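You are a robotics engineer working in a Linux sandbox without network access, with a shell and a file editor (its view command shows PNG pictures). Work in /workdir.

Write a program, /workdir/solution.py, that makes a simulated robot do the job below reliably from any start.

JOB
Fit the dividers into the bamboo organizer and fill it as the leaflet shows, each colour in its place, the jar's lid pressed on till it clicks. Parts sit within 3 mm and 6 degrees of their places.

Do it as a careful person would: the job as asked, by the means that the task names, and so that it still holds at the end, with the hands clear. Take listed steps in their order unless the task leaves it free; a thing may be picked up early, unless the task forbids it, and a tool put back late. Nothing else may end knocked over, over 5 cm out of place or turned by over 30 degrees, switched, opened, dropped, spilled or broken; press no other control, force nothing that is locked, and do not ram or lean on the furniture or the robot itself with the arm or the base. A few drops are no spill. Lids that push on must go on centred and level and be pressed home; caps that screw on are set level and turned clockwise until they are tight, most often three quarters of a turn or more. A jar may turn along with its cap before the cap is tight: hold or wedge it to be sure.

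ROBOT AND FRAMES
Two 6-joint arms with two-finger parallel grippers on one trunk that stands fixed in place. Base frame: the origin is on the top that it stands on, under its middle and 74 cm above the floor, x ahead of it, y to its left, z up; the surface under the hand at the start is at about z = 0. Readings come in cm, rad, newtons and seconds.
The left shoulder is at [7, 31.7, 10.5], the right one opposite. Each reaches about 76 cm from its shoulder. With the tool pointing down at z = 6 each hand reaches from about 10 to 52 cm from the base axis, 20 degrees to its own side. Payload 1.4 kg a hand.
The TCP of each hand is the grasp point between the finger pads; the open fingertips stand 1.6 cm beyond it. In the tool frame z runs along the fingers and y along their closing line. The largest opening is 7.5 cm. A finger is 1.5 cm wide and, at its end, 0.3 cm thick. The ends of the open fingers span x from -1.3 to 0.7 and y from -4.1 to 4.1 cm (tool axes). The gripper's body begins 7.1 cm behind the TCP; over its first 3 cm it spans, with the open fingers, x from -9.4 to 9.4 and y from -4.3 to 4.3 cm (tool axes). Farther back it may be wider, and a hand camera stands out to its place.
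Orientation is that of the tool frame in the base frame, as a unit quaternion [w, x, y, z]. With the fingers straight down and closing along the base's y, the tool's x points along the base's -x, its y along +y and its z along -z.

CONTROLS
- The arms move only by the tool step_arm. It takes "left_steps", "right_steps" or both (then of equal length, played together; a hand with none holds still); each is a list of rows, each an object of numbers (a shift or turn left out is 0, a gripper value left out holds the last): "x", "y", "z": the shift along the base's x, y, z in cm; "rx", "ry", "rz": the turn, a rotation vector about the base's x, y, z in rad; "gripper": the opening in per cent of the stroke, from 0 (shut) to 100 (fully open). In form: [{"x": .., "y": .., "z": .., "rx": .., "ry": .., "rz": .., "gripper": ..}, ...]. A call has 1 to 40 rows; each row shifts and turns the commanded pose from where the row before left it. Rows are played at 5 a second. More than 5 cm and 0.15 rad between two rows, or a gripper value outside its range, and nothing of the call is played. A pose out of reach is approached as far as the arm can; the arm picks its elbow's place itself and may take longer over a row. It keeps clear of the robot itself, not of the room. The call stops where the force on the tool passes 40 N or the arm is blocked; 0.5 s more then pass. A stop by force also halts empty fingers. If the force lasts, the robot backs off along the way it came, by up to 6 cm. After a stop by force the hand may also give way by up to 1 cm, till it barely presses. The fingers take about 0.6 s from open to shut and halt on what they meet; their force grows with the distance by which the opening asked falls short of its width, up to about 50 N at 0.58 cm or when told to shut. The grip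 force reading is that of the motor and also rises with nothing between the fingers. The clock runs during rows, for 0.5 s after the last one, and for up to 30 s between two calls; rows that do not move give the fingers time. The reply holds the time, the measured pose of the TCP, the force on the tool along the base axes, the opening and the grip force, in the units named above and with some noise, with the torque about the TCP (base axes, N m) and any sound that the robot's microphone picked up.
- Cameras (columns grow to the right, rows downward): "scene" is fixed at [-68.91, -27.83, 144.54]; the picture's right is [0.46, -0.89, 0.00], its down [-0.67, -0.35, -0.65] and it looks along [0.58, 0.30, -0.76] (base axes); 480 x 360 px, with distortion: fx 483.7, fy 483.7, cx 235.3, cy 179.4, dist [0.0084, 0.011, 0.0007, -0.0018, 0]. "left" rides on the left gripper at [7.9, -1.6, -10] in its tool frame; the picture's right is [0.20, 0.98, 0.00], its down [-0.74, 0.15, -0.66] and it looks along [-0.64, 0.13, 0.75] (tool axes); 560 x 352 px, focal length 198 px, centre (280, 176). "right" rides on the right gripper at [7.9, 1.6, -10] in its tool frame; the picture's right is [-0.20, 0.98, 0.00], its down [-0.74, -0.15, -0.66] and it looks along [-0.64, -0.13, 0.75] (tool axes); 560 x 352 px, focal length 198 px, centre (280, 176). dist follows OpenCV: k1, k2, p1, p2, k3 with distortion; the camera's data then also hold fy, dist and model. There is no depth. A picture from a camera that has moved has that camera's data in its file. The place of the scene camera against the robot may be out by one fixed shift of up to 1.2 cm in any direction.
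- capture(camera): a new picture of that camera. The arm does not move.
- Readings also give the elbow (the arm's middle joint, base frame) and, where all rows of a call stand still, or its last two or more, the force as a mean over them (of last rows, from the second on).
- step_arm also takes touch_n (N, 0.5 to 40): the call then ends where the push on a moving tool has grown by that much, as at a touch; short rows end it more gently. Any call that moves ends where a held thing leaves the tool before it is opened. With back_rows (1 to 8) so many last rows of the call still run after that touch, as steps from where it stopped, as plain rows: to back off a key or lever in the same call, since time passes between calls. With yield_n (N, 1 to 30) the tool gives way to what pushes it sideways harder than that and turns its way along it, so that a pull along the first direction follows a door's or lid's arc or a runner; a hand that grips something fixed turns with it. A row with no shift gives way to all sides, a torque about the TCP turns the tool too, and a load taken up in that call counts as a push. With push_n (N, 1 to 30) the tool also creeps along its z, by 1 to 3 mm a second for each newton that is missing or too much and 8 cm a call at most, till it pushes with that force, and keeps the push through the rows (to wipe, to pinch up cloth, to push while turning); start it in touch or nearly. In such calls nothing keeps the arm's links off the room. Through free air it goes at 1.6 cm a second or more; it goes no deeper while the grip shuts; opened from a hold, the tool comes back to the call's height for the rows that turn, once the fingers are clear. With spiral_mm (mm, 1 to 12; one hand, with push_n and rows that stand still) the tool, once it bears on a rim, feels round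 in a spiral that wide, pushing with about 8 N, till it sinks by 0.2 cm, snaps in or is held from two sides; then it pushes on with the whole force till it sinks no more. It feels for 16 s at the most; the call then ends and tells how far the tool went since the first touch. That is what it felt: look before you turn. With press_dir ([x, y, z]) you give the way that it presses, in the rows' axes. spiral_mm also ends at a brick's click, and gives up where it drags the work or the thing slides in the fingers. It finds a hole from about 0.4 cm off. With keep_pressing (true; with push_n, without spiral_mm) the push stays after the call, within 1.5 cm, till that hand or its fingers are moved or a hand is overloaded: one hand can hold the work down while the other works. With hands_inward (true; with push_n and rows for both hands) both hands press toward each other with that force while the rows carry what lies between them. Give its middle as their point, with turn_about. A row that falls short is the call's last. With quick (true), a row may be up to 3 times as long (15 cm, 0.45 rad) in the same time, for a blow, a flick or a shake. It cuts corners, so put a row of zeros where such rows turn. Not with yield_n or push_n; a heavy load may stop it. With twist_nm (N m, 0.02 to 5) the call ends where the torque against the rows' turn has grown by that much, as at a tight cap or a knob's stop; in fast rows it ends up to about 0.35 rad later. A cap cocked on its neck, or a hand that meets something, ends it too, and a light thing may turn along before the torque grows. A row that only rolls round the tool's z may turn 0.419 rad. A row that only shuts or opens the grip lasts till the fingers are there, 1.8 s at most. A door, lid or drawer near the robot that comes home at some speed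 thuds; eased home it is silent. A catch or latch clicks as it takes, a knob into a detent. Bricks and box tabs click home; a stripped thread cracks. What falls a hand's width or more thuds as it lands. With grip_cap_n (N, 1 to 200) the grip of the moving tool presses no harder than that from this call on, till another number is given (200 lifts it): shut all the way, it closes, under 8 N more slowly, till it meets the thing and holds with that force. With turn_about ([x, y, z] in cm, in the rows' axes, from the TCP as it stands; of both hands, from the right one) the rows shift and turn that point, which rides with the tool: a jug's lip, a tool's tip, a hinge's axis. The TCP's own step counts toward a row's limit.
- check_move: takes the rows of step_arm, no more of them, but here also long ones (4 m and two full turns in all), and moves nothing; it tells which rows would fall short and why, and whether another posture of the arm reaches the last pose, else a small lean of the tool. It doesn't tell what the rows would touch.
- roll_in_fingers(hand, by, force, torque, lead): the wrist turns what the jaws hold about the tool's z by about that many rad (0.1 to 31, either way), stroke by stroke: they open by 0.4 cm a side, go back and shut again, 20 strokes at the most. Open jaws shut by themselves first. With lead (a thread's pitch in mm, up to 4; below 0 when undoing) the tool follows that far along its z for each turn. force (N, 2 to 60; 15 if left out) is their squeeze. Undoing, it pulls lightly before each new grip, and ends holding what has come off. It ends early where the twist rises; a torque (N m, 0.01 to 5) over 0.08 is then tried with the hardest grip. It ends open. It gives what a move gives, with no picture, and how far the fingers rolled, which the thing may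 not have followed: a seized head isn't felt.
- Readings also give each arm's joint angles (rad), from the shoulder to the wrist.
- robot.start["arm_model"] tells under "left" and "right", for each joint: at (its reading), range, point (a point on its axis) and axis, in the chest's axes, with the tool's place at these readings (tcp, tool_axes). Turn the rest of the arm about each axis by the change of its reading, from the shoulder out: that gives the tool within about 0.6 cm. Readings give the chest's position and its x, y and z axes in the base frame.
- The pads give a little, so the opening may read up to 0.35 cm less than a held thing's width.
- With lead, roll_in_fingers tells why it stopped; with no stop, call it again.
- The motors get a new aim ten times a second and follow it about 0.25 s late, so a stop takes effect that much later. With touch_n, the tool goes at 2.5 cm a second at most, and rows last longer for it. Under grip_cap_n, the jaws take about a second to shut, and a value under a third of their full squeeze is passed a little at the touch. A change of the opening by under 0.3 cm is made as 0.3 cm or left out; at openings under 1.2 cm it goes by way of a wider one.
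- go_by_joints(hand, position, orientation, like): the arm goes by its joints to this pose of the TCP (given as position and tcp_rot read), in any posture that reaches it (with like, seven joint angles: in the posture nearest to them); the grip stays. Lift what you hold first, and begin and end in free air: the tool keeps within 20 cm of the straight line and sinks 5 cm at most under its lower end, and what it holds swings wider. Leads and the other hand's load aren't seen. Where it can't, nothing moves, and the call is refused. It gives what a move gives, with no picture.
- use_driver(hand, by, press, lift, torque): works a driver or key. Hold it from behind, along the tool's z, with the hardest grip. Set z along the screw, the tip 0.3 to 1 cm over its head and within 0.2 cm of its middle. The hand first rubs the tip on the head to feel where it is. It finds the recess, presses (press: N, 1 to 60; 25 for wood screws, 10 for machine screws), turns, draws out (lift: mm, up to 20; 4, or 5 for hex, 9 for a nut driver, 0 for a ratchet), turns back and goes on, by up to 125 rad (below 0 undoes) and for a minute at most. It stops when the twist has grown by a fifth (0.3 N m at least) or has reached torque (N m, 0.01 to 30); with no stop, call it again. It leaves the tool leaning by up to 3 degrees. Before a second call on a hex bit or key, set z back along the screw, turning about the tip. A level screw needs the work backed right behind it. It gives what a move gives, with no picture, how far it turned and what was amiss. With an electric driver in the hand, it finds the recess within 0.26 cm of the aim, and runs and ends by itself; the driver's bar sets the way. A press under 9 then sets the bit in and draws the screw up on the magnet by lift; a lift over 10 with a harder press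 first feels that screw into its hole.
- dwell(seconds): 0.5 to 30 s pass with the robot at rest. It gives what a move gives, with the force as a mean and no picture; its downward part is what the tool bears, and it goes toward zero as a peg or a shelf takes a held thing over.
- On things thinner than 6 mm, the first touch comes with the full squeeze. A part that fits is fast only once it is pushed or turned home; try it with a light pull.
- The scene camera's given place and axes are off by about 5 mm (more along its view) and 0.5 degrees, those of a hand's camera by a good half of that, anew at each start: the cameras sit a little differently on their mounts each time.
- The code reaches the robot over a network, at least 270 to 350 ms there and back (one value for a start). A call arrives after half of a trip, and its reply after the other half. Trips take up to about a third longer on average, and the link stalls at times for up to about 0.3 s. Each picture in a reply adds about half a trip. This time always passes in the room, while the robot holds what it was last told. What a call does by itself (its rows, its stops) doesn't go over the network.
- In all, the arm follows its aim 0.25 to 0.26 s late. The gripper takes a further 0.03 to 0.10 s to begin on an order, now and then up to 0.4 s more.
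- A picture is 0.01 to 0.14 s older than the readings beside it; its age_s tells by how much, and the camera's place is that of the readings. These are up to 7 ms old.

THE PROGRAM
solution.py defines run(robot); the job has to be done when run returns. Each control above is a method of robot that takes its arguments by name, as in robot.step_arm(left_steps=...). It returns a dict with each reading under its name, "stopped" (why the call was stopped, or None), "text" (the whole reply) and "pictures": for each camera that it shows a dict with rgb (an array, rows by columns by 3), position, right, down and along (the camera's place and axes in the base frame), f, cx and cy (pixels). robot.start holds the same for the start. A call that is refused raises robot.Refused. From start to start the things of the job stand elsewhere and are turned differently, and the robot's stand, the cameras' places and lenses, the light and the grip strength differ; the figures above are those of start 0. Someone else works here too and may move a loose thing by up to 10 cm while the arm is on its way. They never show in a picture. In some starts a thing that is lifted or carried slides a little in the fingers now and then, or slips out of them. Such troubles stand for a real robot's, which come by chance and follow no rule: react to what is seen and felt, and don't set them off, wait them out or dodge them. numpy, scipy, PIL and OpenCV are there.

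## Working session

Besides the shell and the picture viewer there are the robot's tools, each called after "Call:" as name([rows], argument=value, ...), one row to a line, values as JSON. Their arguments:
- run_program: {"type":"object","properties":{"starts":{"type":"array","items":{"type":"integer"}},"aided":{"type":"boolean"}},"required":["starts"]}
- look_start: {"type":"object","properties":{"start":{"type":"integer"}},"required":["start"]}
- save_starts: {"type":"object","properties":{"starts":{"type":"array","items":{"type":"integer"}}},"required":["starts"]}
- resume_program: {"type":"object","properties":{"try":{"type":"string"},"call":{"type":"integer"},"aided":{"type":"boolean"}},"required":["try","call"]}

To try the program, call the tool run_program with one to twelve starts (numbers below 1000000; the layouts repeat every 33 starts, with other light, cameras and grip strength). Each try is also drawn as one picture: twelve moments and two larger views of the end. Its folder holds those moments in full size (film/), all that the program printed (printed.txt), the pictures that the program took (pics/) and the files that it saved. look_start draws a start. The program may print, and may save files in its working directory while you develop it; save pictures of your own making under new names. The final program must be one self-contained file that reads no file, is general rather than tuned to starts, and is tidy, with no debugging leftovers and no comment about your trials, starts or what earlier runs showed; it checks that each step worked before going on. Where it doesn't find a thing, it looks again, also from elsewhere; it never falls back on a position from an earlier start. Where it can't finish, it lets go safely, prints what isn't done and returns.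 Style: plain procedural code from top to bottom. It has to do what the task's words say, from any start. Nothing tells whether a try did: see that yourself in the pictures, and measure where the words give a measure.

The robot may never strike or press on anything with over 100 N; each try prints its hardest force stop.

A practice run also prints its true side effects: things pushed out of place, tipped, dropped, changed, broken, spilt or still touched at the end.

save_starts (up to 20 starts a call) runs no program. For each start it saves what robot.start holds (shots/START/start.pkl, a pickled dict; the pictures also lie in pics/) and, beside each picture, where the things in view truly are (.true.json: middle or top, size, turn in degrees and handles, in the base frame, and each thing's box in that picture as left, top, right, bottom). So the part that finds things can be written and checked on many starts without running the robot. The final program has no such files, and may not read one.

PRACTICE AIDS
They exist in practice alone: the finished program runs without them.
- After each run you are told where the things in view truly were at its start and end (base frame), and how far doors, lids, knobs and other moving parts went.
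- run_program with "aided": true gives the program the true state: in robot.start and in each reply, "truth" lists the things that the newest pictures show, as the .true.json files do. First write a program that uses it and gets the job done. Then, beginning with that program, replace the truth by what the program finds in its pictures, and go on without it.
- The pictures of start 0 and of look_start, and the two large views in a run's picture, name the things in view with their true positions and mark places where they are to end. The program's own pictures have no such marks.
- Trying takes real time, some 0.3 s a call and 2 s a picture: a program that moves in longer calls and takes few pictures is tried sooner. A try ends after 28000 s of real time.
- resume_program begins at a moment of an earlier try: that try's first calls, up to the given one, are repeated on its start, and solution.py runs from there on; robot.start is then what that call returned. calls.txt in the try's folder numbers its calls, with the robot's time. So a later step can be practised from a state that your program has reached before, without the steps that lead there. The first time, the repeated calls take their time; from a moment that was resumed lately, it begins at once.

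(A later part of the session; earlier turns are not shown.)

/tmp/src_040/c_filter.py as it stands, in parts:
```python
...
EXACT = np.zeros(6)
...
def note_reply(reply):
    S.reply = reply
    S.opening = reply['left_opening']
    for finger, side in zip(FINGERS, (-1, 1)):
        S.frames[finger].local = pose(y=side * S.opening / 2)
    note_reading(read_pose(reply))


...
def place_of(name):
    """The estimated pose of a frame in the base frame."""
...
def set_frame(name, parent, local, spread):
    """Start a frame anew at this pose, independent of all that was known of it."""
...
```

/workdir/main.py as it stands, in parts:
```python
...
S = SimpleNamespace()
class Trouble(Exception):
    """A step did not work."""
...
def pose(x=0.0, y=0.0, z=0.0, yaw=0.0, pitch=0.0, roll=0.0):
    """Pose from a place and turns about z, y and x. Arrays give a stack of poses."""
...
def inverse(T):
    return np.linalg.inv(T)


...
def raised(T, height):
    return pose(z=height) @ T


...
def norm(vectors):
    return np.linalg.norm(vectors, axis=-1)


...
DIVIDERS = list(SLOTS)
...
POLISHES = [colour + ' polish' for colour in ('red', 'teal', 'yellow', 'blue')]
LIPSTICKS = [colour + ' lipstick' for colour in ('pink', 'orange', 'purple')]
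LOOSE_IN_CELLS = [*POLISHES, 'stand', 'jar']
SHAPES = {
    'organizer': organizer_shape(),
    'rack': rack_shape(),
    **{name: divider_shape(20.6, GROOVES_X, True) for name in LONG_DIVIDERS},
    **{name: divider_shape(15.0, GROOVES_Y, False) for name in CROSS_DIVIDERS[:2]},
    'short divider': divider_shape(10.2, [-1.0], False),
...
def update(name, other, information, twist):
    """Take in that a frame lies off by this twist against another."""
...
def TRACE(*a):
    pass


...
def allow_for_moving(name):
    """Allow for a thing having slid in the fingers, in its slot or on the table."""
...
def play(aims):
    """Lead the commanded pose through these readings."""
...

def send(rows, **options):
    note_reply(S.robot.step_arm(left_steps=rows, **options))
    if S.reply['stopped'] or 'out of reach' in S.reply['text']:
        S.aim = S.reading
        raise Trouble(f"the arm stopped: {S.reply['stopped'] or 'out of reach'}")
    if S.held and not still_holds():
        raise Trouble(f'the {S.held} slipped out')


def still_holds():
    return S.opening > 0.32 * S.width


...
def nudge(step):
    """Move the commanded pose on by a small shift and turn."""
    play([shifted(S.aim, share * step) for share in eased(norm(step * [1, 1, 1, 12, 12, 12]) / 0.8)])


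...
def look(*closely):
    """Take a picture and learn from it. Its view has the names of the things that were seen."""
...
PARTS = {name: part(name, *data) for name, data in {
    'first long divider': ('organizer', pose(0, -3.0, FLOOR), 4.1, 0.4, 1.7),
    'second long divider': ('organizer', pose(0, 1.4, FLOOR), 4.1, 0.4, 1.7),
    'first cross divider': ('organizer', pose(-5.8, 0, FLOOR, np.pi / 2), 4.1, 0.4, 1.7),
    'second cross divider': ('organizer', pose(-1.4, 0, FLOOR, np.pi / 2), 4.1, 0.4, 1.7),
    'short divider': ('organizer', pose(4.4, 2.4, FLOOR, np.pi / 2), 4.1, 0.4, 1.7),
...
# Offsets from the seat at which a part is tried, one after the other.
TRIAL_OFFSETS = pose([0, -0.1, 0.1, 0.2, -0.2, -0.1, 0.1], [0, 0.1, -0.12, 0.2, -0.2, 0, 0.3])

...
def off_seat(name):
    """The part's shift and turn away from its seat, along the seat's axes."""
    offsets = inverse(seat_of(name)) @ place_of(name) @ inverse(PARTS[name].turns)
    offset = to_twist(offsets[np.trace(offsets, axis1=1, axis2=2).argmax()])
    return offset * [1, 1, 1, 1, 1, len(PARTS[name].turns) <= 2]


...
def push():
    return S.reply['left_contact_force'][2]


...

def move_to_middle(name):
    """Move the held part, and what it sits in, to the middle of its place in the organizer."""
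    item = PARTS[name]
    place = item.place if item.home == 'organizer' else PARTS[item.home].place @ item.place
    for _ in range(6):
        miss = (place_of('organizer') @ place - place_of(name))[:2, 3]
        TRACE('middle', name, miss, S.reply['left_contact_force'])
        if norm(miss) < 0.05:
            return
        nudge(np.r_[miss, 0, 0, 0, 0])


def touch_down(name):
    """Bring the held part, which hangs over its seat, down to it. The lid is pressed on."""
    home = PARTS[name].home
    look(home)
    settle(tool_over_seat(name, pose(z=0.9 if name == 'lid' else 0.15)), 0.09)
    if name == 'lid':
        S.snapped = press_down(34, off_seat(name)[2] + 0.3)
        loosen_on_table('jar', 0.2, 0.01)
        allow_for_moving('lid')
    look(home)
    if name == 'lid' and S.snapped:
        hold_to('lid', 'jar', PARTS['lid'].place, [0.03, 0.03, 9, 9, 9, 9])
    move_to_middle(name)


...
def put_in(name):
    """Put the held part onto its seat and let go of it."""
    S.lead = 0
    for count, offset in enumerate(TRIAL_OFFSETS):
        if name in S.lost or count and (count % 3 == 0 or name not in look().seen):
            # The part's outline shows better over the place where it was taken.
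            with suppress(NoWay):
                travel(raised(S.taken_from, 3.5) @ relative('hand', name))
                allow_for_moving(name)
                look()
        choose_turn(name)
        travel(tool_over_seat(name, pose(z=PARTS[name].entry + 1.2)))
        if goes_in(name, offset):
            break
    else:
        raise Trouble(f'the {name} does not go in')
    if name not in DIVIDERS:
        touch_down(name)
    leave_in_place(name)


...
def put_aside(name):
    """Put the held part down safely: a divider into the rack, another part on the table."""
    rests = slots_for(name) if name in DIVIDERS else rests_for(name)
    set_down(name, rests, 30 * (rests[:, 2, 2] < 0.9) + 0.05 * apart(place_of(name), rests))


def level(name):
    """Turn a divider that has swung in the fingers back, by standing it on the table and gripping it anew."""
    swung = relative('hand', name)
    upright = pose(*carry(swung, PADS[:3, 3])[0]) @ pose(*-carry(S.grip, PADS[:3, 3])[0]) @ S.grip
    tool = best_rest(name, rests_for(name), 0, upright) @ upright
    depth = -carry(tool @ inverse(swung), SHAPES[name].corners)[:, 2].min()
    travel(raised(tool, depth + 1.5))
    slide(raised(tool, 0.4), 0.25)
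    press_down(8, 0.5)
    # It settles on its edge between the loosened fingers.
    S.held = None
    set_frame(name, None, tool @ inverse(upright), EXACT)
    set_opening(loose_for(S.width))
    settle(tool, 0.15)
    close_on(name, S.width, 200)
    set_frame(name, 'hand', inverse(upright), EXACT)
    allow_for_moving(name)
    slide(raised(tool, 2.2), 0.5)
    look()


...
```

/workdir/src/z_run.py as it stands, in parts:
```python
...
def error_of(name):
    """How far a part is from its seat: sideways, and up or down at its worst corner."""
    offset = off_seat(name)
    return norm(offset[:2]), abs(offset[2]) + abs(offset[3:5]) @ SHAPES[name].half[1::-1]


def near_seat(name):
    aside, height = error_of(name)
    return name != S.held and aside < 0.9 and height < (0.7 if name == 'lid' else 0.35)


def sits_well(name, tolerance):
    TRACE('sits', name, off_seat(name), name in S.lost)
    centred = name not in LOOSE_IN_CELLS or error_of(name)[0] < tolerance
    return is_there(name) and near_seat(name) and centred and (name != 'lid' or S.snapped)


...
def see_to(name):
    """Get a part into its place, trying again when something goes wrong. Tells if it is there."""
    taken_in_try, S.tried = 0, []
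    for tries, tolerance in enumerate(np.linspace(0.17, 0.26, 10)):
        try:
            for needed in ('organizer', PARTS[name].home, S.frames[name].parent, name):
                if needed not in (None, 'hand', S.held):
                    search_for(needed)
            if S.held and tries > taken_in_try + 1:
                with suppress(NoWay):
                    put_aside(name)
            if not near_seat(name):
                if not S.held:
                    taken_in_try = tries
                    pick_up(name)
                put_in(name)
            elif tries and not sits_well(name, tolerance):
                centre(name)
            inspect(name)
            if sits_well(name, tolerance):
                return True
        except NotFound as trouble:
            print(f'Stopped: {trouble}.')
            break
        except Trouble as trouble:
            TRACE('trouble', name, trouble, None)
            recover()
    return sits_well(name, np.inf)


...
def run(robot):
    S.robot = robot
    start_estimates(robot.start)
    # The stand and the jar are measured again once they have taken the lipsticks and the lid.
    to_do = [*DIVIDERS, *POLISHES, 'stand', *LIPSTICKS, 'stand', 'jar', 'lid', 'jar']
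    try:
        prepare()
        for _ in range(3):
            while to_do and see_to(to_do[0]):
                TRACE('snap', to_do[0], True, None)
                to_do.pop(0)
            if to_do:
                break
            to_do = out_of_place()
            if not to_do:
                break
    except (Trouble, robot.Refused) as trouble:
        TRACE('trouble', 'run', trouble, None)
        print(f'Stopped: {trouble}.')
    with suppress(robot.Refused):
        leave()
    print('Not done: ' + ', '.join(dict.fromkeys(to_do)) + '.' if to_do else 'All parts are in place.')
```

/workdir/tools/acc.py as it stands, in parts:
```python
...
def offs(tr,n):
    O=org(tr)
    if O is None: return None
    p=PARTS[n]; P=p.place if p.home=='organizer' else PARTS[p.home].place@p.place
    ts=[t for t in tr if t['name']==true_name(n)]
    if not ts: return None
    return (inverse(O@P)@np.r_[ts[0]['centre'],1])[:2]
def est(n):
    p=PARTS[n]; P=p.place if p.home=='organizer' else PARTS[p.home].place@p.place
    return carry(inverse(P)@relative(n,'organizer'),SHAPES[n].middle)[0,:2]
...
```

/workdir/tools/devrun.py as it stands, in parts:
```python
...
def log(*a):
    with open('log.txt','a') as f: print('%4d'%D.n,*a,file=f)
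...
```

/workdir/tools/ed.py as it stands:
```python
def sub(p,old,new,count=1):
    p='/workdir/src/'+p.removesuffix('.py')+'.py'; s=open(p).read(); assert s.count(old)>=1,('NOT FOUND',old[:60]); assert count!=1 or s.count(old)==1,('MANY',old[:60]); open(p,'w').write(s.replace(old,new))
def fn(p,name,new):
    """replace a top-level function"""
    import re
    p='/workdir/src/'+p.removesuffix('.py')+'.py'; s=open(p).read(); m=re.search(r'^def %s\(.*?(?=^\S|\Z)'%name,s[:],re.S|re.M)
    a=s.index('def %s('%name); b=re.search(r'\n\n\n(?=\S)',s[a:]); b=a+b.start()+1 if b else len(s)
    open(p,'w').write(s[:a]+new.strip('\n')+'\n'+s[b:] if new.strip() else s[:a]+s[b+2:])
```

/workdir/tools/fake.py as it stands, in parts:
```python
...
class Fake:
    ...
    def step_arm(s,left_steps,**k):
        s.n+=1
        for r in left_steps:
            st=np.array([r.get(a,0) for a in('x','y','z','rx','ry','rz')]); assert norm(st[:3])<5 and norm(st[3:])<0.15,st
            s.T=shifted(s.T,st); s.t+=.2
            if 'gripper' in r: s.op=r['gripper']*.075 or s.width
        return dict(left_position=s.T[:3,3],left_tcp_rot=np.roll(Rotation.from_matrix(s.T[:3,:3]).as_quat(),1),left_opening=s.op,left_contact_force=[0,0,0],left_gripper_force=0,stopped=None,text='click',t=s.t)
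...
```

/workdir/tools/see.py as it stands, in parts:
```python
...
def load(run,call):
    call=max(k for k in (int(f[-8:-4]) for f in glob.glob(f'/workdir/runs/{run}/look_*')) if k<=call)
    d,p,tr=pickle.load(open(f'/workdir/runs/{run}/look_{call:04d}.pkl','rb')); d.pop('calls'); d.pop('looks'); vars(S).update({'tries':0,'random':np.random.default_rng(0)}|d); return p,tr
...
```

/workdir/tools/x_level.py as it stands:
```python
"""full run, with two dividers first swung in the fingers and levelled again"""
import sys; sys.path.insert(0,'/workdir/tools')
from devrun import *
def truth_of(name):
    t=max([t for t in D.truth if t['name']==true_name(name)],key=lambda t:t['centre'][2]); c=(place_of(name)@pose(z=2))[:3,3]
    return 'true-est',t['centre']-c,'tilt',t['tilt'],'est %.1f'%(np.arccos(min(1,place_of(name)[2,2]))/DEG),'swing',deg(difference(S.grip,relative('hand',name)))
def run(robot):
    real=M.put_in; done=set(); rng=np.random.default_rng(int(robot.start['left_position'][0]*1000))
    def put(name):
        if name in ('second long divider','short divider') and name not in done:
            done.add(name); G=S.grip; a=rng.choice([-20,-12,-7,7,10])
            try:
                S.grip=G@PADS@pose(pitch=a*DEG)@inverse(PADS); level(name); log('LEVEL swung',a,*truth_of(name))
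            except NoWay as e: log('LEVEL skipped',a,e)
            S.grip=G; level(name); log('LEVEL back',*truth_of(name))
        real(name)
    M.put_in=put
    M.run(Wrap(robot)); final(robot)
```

Call:
resume_program(try="041_start84", call=295)

```text
start 84: the program ran to its end; ended at 521 s after 2 calls; force stops 0; side effects: divider long1 is still touched; picture: runs/042_start84/film.png
truly, at the start (base frame, cm): bamboo organizer middle [40.3, 21.0, 2.3], turned -134.0 degrees; long divider middle [56.2, 48.0, 2.5], turned -121.0 degrees; long divider middle [53.3, 49.8, 2.5], turned -121.0 degrees; cross divider middle [50.4, 51.5, 2.5], turned -121.0 degrees; cross divider middle [47.6, 53.3, 2.5], turned -121.0 degrees; short divider middle [44.7, 55.1, 2.5], turned -121.0 degrees; red nail polish middle [20.8, 23.7, 4.0], turned -159.0 degrees; teal nail polish middle [16.8, 14.5, 4.0], turned -135.0 degrees; yellow nail polish middle [7.8, 17.0, 4.0], turned -148.0 degrees; blue nail polish middle [9.5, 2.4, 4.0], turned -150.0 degrees; lipstick stand middle [34.9, 0.7, 2.7], turned -133.0 degrees; pink lipstick middle [33.8, 7.6, 3.6], turned -109.0 degrees; orange lipstick middle [22.5, 11.9, 3.6], turned -159.0 degrees; purple lipstick middle [22.7, 17.8, 3.6], turned -129.0 degrees; cotton swab jar middle [12.8, -4.4, 3.5], turned -159.0 degrees; jar lid middle [22.5, -5.9, 0.7], turned -141.0 degrees
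truly, at the end (base frame, cm): bamboo organizer middle [38.6, 22.7, 2.3], turned 160.0 degrees; long divider middle [46.2, 41.0, 2.9], turned -165.0 degrees; long divider middle [39.5, 25.5, 2.5], turned 160.0 degrees; cross divider middle [50.4, 51.6, 2.5], turned -122.0 degrees; cross divider middle [47.5, 53.3, 2.5], turned -122.0 degrees; short divider middle [44.6, 55.1, 2.5], turned -122.0 degrees; red nail polish middle [20.8, 23.7, 4.0], turned -159.0 degrees; teal nail polish middle [16.8, 14.5, 4.0], turned -135.0 degrees; yellow nail polish middle [7.8, 17.0, 4.0], turned -148.0 degrees; blue nail polish middle [9.5, 2.4, 4.0], turned -150.0 degrees; lipstick stand middle [34.9, 0.7, 2.7], turned -133.0 degrees; pink lipstick middle [33.8, 7.6, 3.6], turned -109.0 degrees; orange lipstick middle [22.5, 11.9, 3.6], turned -159.0 degrees; purple lipstick middle [22.7, 17.8, 3.6], turned -129.0 degrees; cotton swab jar middle [12.8, -4.4, 3.5], turned -159.0 degrees; jar lid middle [22.5, -5.9, 0.7], turned -141.0 degrees
, 6.4]
left_torque: [-0.08, 0.4, -0.02]
left_opening: 0.31
left_gripper_force: 50.7
left_joint angles: [-0.293, 0.178, 0.0, 1.937, 0.499, 1.557, -0.012]
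left_elbow: [12.38, 31.9, 36.52]
right_position: [39.95, -29.71, 12.33]
right_tcp_rot: [0.003, 0.002, 1.0, 0.003]
right_contact_force: [0.0, 0.3, 0.1]
right_torque: [-0.01, -0.02, 0.0]
right_opening: 7.5
right_gripper_force: 0.0
right_joint angles: [0.005, 0.433, 0.0, 1.304, 1.401, 1.566, 0.009]
right_elbow: [19.1, -29.9, 34.51]
left joints allow a turn about the tool's z of: [2.094, -2.094]
chest position: [-0.0, -0.01, 10.48]
chest axes: [[1.0, 0.0, 0.0001], [0.0, 1.0, 0.0001], [-0.0001, -0.0001, 1.0]]
t: 519.5
left_position: [43.52, 41.02, 6.1]
left_tcp_rot: [0.261, -0.133, 0.956, 0.033]
left_contact_force: [0.4, -0.8, 0.5]
left_mean force: [-0.26, -0.28, 0.18]
left_torque: [-0.01, 0.0, 0.0]
left_opening: 1.29
left_gripper_force: 0.0
left_joint angles: [-0.291, 0.176, 0.0, 1.936, 0.499, 1.557, -0.012]
left_elbow: [12.31, 31.9, 36.5]
left hand out of reach, approached as far as the arm can: row 1 (row 1: the arm can't take that pose from this posture; short by 0.0 cm and 0.052 rad)
right_position: [39.95, -29.71, 12.33]
right_tcp_rot: [0.003, 0.002, 1.0, 0.003]
right_contact_force: [-0.4, 0.2, 0.4]
right_mean force: [-0.18, 0.0, -0.12]
right_torque: [0.03, 0.02, -0.02]
right_opening: 7.5
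right_gripper_force: 0.1
right_joint angles: [0.005, 0.433, 0.0, 1.304, 1.401, 1.566, 0.009]
right_elbow: [19.1, -29.9, 34.51]
left joints allow a turn about the tool's z of: [2.094, -2.094]
chest position: [-0.0, -0.01, 10.48]
chest axes: [[1.0, 0.0, 0.0], [0.0, 1.0, 0.0], [0.0, 0.0, 1.0]]
t: 520.8
left_position: [43.52, 41.02, 6.1]
left_tcp_rot: [0.261, -0.133, 0.956, 0.033]
left_contact_force: [0.3, -0.4, -0.5]
left_mean force: [0.08, 0.05, -0.13]
left_torque: [-0.02, -0.03, -0.01]
left_opening: 1.29
left_gripper_force: 0.0
left_joint angles: [-0.291, 0.176, 0.0, 1.936, 0.499, 1.557, -0.012]
left_elbow: [12.31, 31.9, 36.5]
right_position: [39.95, -29.71, 12.33]
right_tcp_rot: [0.003, 0.002, 1.0, 0.003]
right_contact_force: [0.4, -0.2, 0.4]
right_mean force: [0.08, 0.12, -0.09]
right_torque: [-0.01, -0.05, -0.04]
right_opening: 7.5
right_gripper_force: 0.0
right_joint angles: [0.005, 0.433, 0.0, 1.304, 1.401, 1.566, 0.009]
right_elbow: [19.1, -29.9, 34.51]
left joints allow a turn about the tool's z of: [2.094, -2.094]
chest position: [-0.0, -0.01, 10.48]
chest axes: [[1.0, 0.0, 0.0], [0.0, 1.0, 0.0], [0.0, 0.0, 1.0]]
```

View /workdir/v/a.png

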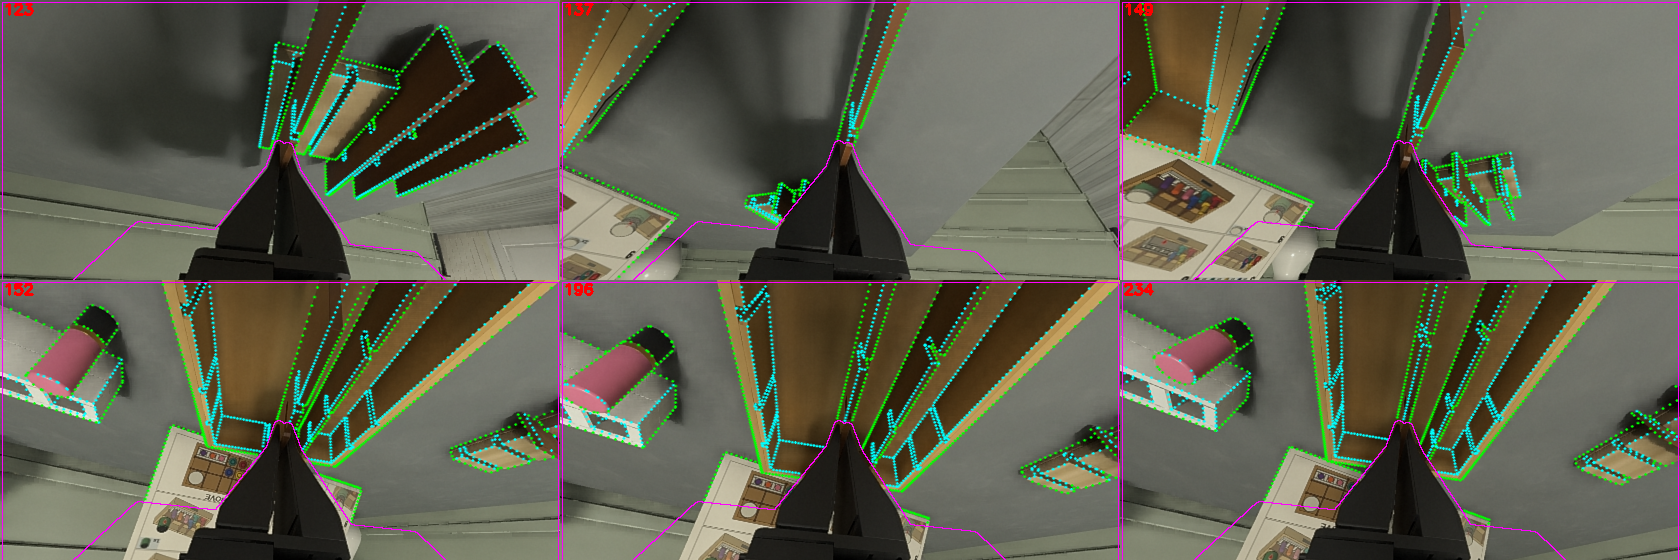

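```bash
cd /workdir/tools; export OMP_NUM_THREADS=1 OPENBLAS_NUM_THREADS=1; cat > lip.py <<'E'
from acc import *
R=[]
for d in sorted(glob.glob('/workdir/runs/0[3-9]*')):
    if int(d.split('/')[-1][:3])<int(sys.argv[1]) or not os.path.exists(d+'/log.txt'): continue
    txt=open(d+'/log.txt').read(); calls=np.array(sorted(int(f[-8:-4]) for f in glob.glob(d+'/look_*')))
    lid=re.findall(r'(\d+) RESULT lid True',txt)
    if not lid or not len(calls): continue
    s,p,tr=pickle.load(open(d+'/look_%04d.pkl'%calls[-1],'rb')); vars(S).update(s)
    row=[]
    for n in LOOSE_IN_CELLS+LIPSTICKS:
        t=offs(tr,n)
        row.append(np.r_[t if t is not None else [np.nan]*2,est(n)])
    row=np.array(row); R.append(row)
    print(d[-11:],'true',norm(row[:,:2]),'est',norm(row[:,2:]))
R=np.array(R)
for k,n in enumerate(LOOSE_IN_CELLS+LIPSTICKS): print('%-16s'%n,'true mean',np.nanmean(R[:,k,:2],0),'sd',np.nanstd(R[:,k,:2],0),'est mean',R[:,k,2:].mean(0),'sd',R[:,k,2:].std(0),'diff mean',np.nanmean(R[:,k,:2]-R[:,k,2:],0),'sd',np.nanstd(R[:,k,:2]-R[:,k,2:],0))
E
python3 lip.py 30; cd ..; cat runs/03[0-7]*/log.txt runs/041*/log.txt | grep ' middle ' | python3 -c "
import sys,re,collections,numpy as np
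C=collections.defaultdict(list); last=None
for l in sys.stdin:
    n=l.split()[2:4]; n=n[1] if n[1][0]!='[' else n[0]; c=int(l.split()[0])
    f=float(l.rstrip().rstrip(']').split(',')[-1])
    if last is None or c!=last+1: C[n].append(f)
    last=c
for n in C: print(n,len(C[n]),np.percentile(C[n],[5,25,50,75,90,95,100]))
"
```

```text
030_start36 true [0.29 0.26 0.23 0.1  0.25 0.17 0.34 0.35 0.25] est [0.14 0.15 0.09 0.21 0.17 0.21 0.39 0.18 0.21]
030_start38 true [0.42 0.14 0.14 0.14 0.2  0.32 0.3  0.32 0.3 ] est [0.26 0.11 0.19 0.09 0.14 0.23 0.31 0.25 0.23]
030_start42 true [0.21 0.12 0.02 0.04 0.25 0.41 0.17 0.34 0.31] est [0.2  0.11 0.06 0.07 0.19 0.28 0.2  0.32 0.2 ]
030_start47 true [0.49 0.08 0.13 0.21 0.16 0.16 0.26 0.3  0.33] est [0.24 0.12 0.12 0.2  0.09 0.06 0.29 0.14 0.1 ]
030_start63 true [0.18 0.14 0.09 0.08 0.35 0.26 0.4  0.44 0.44] est [0.1  0.11 0.02 0.06 0.13 0.2  0.31 0.23 0.23]
031_start50 true [0.13 0.11 0.08 0.09 0.1  0.07 0.12 0.04 0.03] est [0.03 0.07 0.1  0.07 0.17 0.13 0.07 0.05 0.02]
031_start74 true [0.13 0.16 0.1  0.   0.24 0.09 0.21 0.37 0.29] est [0.02 0.21 0.12 0.09 0.24 0.13 0.27 0.32 0.21]
031_start75 true [0.07 0.12 0.16 0.04 0.16 0.05 0.26 0.25 0.19] est [0.08 0.11 0.01 0.04 0.24 0.1  0.19 0.27 0.09]
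031_start76 true [0.09 0.13 0.1  0.11 0.13 0.15 0.26 0.11 0.09] est [0.19 0.06 0.03 0.1  0.16 0.13 0.25 0.   0.09]
031_start80 true [0.14 0.16 0.07 0.07 0.12 0.07 0.17 0.12 0.13] est [0.07 0.18 0.08 0.11 0.08 0.09 0.15 0.11 0.08]
031_start82 true [0.13 0.07 0.05 0.02 0.24 0.13 0.14 0.15 0.2 ] est [0.14 0.09 0.07 0.13 0.11 0.13 0.15 0.03 0.02]
32_start115 true [0.17 0.16 0.09 0.09 0.24 0.17 0.19 0.24 0.2 ] est [0.19 0.11 0.17 0.04 0.13 0.16 0.13 0.16 0.16]
032_start37 true [0.14 0.03 0.1  0.04 0.14 0.04 0.07 0.23 0.17] est [0.17 0.08 0.17 0.07 0.11 0.15 0.06 0.17 0.21]
032_start68 true [0.12 0.08 0.08 0.11 0.18 0.1  0.25 0.18 0.13] est [0.1  0.08 0.08 0.11 0.18 0.07 0.29 0.23 0.17]
032_start85 true [0.02 0.22 0.06 0.15 0.05 0.09 0.14 0.14 0.14] est [0.1  0.15 0.04 0.16 0.12 0.02 0.28 0.17 0.18]
37_start113 true [0.19 0.12 0.02 0.09 0.2  0.21 0.17 0.11 0.16] est [0.2  0.17 0.15 0.1  0.15 0.18 0.15 0.19 0.2 ]
037_start37 true [0.09 0.04 0.16 0.1  0.08 0.14 0.08 0.08 0.1 ] est [0.04 0.12 0.15 0.04 0.02 0.12 0.07 0.07 0.06]
037_start39 true [0.18 0.11 0.11 0.04 0.1  0.2  0.09 0.2  0.11] est [0.15 0.08 0.13 0.06 0.11 0.15 0.06 0.15 0.01]
037_start55 true [0.11 0.05 0.11 0.09 0.17 0.05 0.14 0.25 0.17] est [0.08 0.06 0.06 0.06 0.08 0.1  0.1  0.2  0.22]
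037_start66 true [0.14 0.11 0.09 0.09 0.06 0.07 0.15 0.08 0.05] est [0.13 0.16 0.14 0.04 0.07 0.13 0.06 0.04 0.04]
037_start68 true [0.02 0.09 0.05 0.16 0.17 0.06 0.15 0.19 0.18] est [0.1  0.04 0.15 0.07 0.11 0.11 0.09 0.14 0.11]
041_start44 true [0.11 0.16 0.02 0.05 0.04 0.18 0.08 0.1  0.07] est [0.15 0.14 0.07 0.03 0.08 0.11 0.06 0.05 0.09]
041_start46 true [0.07 0.07 0.03 0.08 0.09 0.02 0.06 0.11 0.11] est [0.05 0.06 0.02 0.   0.06 0.07 0.02 0.08 0.06]
041_start54 true [0.27 0.18 0.05 0.11 0.28 0.13 0.2  0.28 0.27] est [0.12 0.08 0.11 0.1  0.16 0.12 0.14 0.13 0.08]
041_start81 true [0.11 0.12 0.11 0.09 0.13 0.13 0.22 0.13 0.12] est [0.14 0.09 0.13 0.03 0.12 0.08 0.15 0.1  0.12]
041_start84 true [0.19 0.14 0.05 0.16 0.16 0.14 0.16 0.17 0.32] est [0.07 0.16 0.1  0.05 0.19 0.15 0.09 0.12 0.26]
041_start90 true [0.08 0.08 0.06 0.04 0.08 0.05 0.16 0.08 0.11] est [0.09 0.07 0.02 0.02 0.03 0.1  0.16 0.07 0.04]
red polish       true mean [0.06 0.06] sd [0.12 0.12] est mean [0.08 0.05] sd [0.06 0.08] diff mean [-0.02  0.01] sd [0.09 0.08]
teal polish      true mean [ 0.07 -0.  ] sd [0.06 0.09] est mean [0.07 0.02] sd [0.06 0.08] diff mean [ 0.01 -0.03] sd [0.05 0.06]
yellow polish    true mean [-0.    0.01] sd [0.07 0.07] est mean [0.04 0.01] sd [0.06 0.08] diff mean [-0.05  0.  ] sd [0.05 0.06]
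blue polish      true mean [-0.01  0.02] sd [0.07 0.07] est mean [0.01 0.02] sd [0.07 0.06] diff mean [-0.01  0.01] sd [0.05 0.06]
stand            true mean [0.04 0.09] sd [0.11 0.1 ] est mean [0.06 0.07] sd [0.09 0.06] diff mean [-0.01  0.02] sd [0.06 0.06]
jar              true mean [0.01 0.05] sd [0.11 0.11] est mean [0.05 0.01] sd [0.09 0.09] diff mean [-0.04  0.04] sd [0.06 0.07]
pink lipstick    true mean [0.05 0.08] sd [0.14 0.11] est mean [0.05 0.09] sd [0.13 0.1 ] diff mean [ 0.01 -0.02] sd [0.05 0.07]
orange lipstick  true mean [0.06 0.09] sd [0.15 0.12] est mean [0.02 0.06] sd [0.12 0.1 ] diff mean [0.04 0.03] sd [0.07 0.07]
purple lipstick  true mean [0.05 0.07] sd [0.14 0.12] est mean [-0.01  0.04] sd [0.12 0.08] diff mean [0.06 0.04] sd [0.06 0.08]
polish 100 [-1.3  -0.8  -0.3   0.3   0.61  0.82  3.3 ]
stand 37 [-2.22 -1.5  -0.8   0.1   1.72  2.48  4.  ]
lipstick 66 [-0.975 -0.375  0.05   0.5    1.6    5.175  6.8  ]
jar 41 [-1.3 -1.  -0.5  0.   0.5  0.8  3.5]
lid 23 [-1.67 -0.95  0.5   1.85  3.96  5.72 10.  ]
```

```bash
cd /workdir; cat > /tmp/e2.py <<'E'
import sys; sys.path.insert(0,'/workdir/tools')
from ed import *
sub('i_put','pose([0, -0.1, 0.1, 0.2, -0.2, -0.1, 0.1], [0, 0.1, -0.12, 0.2, -0.2, 0, 0.3])','pose([0, -0.1, 0.1, 0.2, -0.2], [0, 0.1, -0.12, 0.2, -0.2])')
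sub('i_put','''    else:
        raise Trouble(f'the {name} does not go in')''','''    else:
        put_aside(name)
        raise Trouble(f'the {name} does not go in')''')
fn('i_put','move_to_middle','''def way_to_middle(name):
    """The level shift that takes a part to the middle of its place in the organizer."""
    item = PARTS[name]
    place = item.place if item.home == 'organizer' else PARTS[item.home].place @ item.place
    return (place_of('organizer') @ place - place_of(name))[:2, 3]


def move_to_middle(name):
    """Move the held part, and what it sits in, to the middle of its place."""
    for _ in range(6):
        TRACE('middle', name, way_to_middle(name), S.reply['left_contact_force'])
        if norm(way_to_middle(name)) < 0.05:
            return
        nudge(np.r_[way_to_middle(name), 0, 0, 0, 0])


def ease_off():
    """Raise the hand a little for as long as what it holds bears on something."""
    for _ in range(5):
        if push() > 2.5:
            play([raised(S.aim, 0.12)] * 2)
''')
sub('i_put','''        allow_for_moving('lid')
    look(home)
''','''        allow_for_moving('lid')
    ease_off()
    look(home)
''')
fn('g_moves','send','''def send(rows, **options):
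    note_reply(S.robot.step_arm(left_steps=rows, **options))
    short = 'out of reach' in S.reply['text']
    if S.reply['stopped'] or short:
        S.aim = S.reading
    if S.reply['stopped'] or short and 'x' in rows[0]:
        raise Trouble(f"the arm stopped: {S.reply['stopped'] or 'out of reach'}")
    if S.held and not still_holds():
        raise Trouble(f'the {S.held} slipped out')
''')
sub('k_fallen','''    S.held = None
    set_frame(name, None, tool @ inverse(upright), EXACT)
''','''    S.held, tool = None, pose(*(place_of('hand') - tool)[:2, 3]) @ tool
    set_frame(name, None, tool @ inverse(upright), EXACT)
''')
sub('z_run',"centred = name not in LOOSE_IN_CELLS or error_of(name)[0] < tolerance","centred = name not in LOOSE_IN_CELLS + LIPSTICKS or norm(way_to_middle(name)) < tolerance")
sub('z_run',"""    # The stand and the jar are measured again once they have taken the lipsticks and the lid.
    to_do = [*DIVIDERS, *POLISHES, 'stand', *LIPSTICKS, 'stand', 'jar', 'lid', 'jar']""","""    # The filled stand and the closed jar are measured a second time.
    to_do = [*DIVIDERS, *POLISHES, *['stand', *LIPSTICKS] * 2, 'jar', 'lid', 'jar']""")
E
python3 /tmp/e2.py && python3 build.py; grep -n "error_of" src/*.py; sed -n 1,30p src/z_run.py; cat src/c_filter.py
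```

```text
src/z_run.py:5:def error_of(name):
src/z_run.py:12:    aside, height = error_of(name)


# ---------------------------------------------------------------- the job

def error_of(name):
    """How far a part is from its seat: sideways, and up or down at its worst corner."""
    offset = off_seat(name)
    return norm(offset[:2]), abs(offset[2]) + abs(offset[3:5]) @ SHAPES[name].half[1::-1]


def near_seat(name):
    aside, height = error_of(name)
    return name != S.held and aside < 0.9 and height < (0.7 if name == 'lid' else 0.35)


def sits_well(name, tolerance):
    TRACE('sits', name, off_seat(name), name in S.lost)
    centred = name not in LOOSE_IN_CELLS + LIPSTICKS or norm(way_to_middle(name)) < tolerance
    return is_there(name) and near_seat(name) and centred and (name != 'lid' or S.snapped)


def inspect(name):
    """Measure a part in its place. One that is loose in its cell is looked at from several sides."""
    item, seat = PARTS[name], seat_of(name)
    azimuth = polar(seat)[1]
    if name in DIVIDERS:
        headings = azimuth + wrap(yaw_of(seat) + np.array([-2.2, -0.9, 0.9, 2.2]) - azimuth)
        headings, seen = sorted(headings, key=lambda heading: abs(heading - azimuth))[:3], 0
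    else:
        headings, seen = azimuth + np.array([0.7, -0.7, 0]), int(name in look(item.home, name).seen)


# ---------------------------------------------------------------- estimates

EXACT = np.zeros(6)
HAND_SPREAD = np.repeat([0.13, 0.3 * DEG], 3)
JOINT_ERROR_SPREAD = np.array([0.7, 0.9, 1.0, 4.0, 1.5, 2.0]) * DEG


def start_estimates(start):
    """Set up the joints' errors and a frame for each part of the arm and each shape."""
    names = ['base', 'hand', 'camera', *SHAPES]
    S.frames = {name: SimpleNamespace(parent=None, local=np.eye(4), at=slice(6 * k + 6, 6 * k + 12))
                for k, name in enumerate(names)}
    S.joint_error = np.zeros(6)
    S.covariance = np.diag(np.r_[JOINT_ERROR_SPREAD ** 2, np.zeros(6 * len(names))])
    S.known, S.lost, S.fallen, S.held = [], set(), set(), None
    S.tried, S.random, S.taken_from, S.snapped = [], np.random.default_rng(0), np.eye(4), False
    S.mount = inverse(read_pose(start)) @ camera_pose(start['pictures']['left'])
    set_frame('base', None, np.eye(4), [2.0] * 3 + [0.8 * DEG] * 3)
    set_frame('hand', 'arm', np.eye(4), HAND_SPREAD)
    set_frame('camera', 'hand', S.mount, [0.25] * 3 + [0.35 * DEG] * 3)
    for finger in FINGERS:
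        set_frame(finger, 'hand', np.eye(4), EXACT)
    set_frame('arm base', None, pose(*ARM_BASE), EXACT)
    set_frame('right hand', None, pose(*start['right_position']), EXACT)
    for divider, y in SLOTS.items():
        set_frame(divider, 'rack', pose(0, y, SLOT_FLOOR), [0.1, 0.04, 0.01, 0.01, 0.001, 0.003])
    # In the middle of the work space the fingertips are read right to some millimetres.
    S.reading = tool_pose(40, 24, 8, 0, 0)
    note_reading(S.reading)
    hold_to('hand', None, S.reading, [0.6] * 3 + [1.0] * 3)
    note_reply(start)
    S.aim = S.reading


def read_pose(reply):
    T = pose(*reply['left_position'])
    T[:3, :3] = Rotation.from_quat(np.roll(reply['left_tcp_rot'], -1)).as_matrix()
    return T


def camera_pose(picture):
    T = pose(*picture['position'])
    axes = np.array([picture['right'], picture['down'], picture['along']]).T
    T[:3, :3] = Rotation.from_matrix(axes).as_matrix()
    return T


def note_reply(reply):
    S.reply = reply
    S.opening = reply['left_opening']
    for finger, side in zip(FINGERS, (-1, 1)):
        S.frames[finger].local = pose(y=side * S.opening / 2)
    note_reading(read_pose(reply))


def note_reading(reading):
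    """Take in a new pose reading. The farther the hand went, the less its error is known."""
    kept = np.exp(-apart(S.reading, reading) / 30)
    hand = S.frames['hand']
    hand.local = from_twist(kept * to_twist(hand.local))
    S.covariance[hand.at] *= kept
    S.covariance[:, hand.at] *= kept
    loosen('hand', np.sqrt(1 - kept ** 2) * HAND_SPREAD)
    S.reading, S.joints = reading, joints_for(reading)
    work_out_arm()


def work_out_arm():
    S.arm = links_of(S.joints + S.joint_error)[-1]
    S.screws = joint_screws(S.joints + S.joint_error)


def place_of(name):
    """The estimated pose of a frame in the base frame."""
    if name is None:
        return np.eye(4)
    if name == 'arm':
        return S.frames['base'].local @ S.arm
    return place_of(S.frames[name].parent) @ S.frames[name].local


def relative(name, other):
    return inverse(place_of(other)) @ place_of(name)


def sensitivity(name, other=None):
    """How the pose of a frame against another, in its own axes, depends on the state."""
    rows = np.zeros((6, len(S.covariance)))
    for link, sign in ((name, 1), (other, -1)):
        while link is not None:
            if link == 'arm':
                rows[:, :6] += sign * adjoint(place_of('base')) @ S.screws
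                link = 'base'
            rows[:, S.frames[link].at] += sign * adjoint(place_of(link))
            link = S.frames[link].parent
    return adjoint(inverse(place_of(name))) @ rows


def uncertainty(name, other=None):
    rows = sensitivity(name, other)
    return rows @ S.covariance @ rows.T


def set_frame(name, parent, local, spread):
    """Start a frame anew at this pose, independent of all that was known of it."""
    frame = S.frames[name]
    frame.parent, frame.local = parent, np.array(local)
    S.covariance[frame.at] = 0
    S.covariance[:, frame.at] = 0
    loosen(name, spread)


def loosen(name, spread, axes=np.eye(4)):
    """Allow for a frame having moved by this much, along axes that are given in it."""
    at, change = S.frames[name].at, adjoint(axes) * spread
    S.covariance[at, at] += change @ change.T


def loosen_on_table(name, shift, turn):
    """Allow for a thing having slid and turned on its support."""
    upright = inverse(place_of(name))
    upright[:3, 3] = 0
    loosen(name, [shift, shift, 0.005, 5e-4, 5e-4, turn], upright)


def attach(name, parent):
    """From now on the frame rides with this parent."""
    frame = S.frames[name]
    change = np.eye(len(S.covariance))
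    change[frame.at] = sensitivity(name, parent)
    frame.local, frame.parent = relative(name, parent), parent
    S.covariance = change @ S.covariance @ change.T


def update(name, other, information, twist):
    """Take in that a frame lies off by this twist against another."""
    rows = sensitivity(name, other)
    spread = S.covariance @ rows.T
    gain = spread @ np.linalg.solve(np.eye(6) + information @ rows @ spread, information)
    S.covariance = S.covariance - gain @ spread.T
    S.covariance = (S.covariance + S.covariance.T) / 2
    change = gain @ twist
    S.joint_error = S.joint_error + change[:6]
    work_out_arm()
    for frame in S.frames.values():
        frame.local = frame.local @ from_twist(change[frame.at])


def hold_to(name, other, target, spread):
    """Take in that a frame lies at this pose against another, within the spread."""
    update(name, other, np.diag(1 / np.square(spread)), to_twist(inverse(relative(name, other)) @ target))


def riding_with(name):
    """A known thing and all that rides with it."""
    return [name] + [rider for other in S.known if S.frames[other].parent == name
                     for rider in riding_with(other)]
```

```bash
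cd /workdir; cat > /tmp/e3.py <<'E'
import sys; sys.path.insert(0,'/workdir/tools')
from ed import *
fn('z_run','error_of','')
fn('z_run','near_seat','''def near_seat(name):
    """Tell if a part stands about over its seat, and down on it at all its corners."""
    offset = off_seat(name)
    height = abs(offset[2]) + abs(offset[3:5]) @ SHAPES[name].half[1::-1]
    return name != S.held and norm(offset[:2]) < 0.9 and height < (0.7 if name == 'lid' else 0.35)
''')
E
python3 /tmp/e3.py && python3 build.py; sed -n 1,16p src/z_run.py; grep -n error_of tools/*.py | head -3; cp tools/x_level.py solution.py; rm -f runs/03[0-2]*/look_*.pkl; df -h /workdir | tail -1
```

```text
# ---------------------------------------------------------------- the job

def near_seat(name):
    """Tell if a part stands about over its seat, and down on it at all its corners."""
    offset = off_seat(name)
    height = abs(offset[2]) + abs(offset[3:5]) @ SHAPES[name].half[1::-1]
    return name != S.held and norm(offset[:2]) < 0.9 and height < (0.7 if name == 'lid' else 0.35)


def sits_well(name, tolerance):
    TRACE('sits', name, off_seat(name), name in S.lost)
    centred = name not in LOOSE_IN_CELLS + LIPSTICKS or norm(way_to_middle(name)) < tolerance
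    return is_there(name) and near_seat(name) and centred and (name != 'lid' or S.snapped)

/dev/vda        252G   15G   67G  19% /
```

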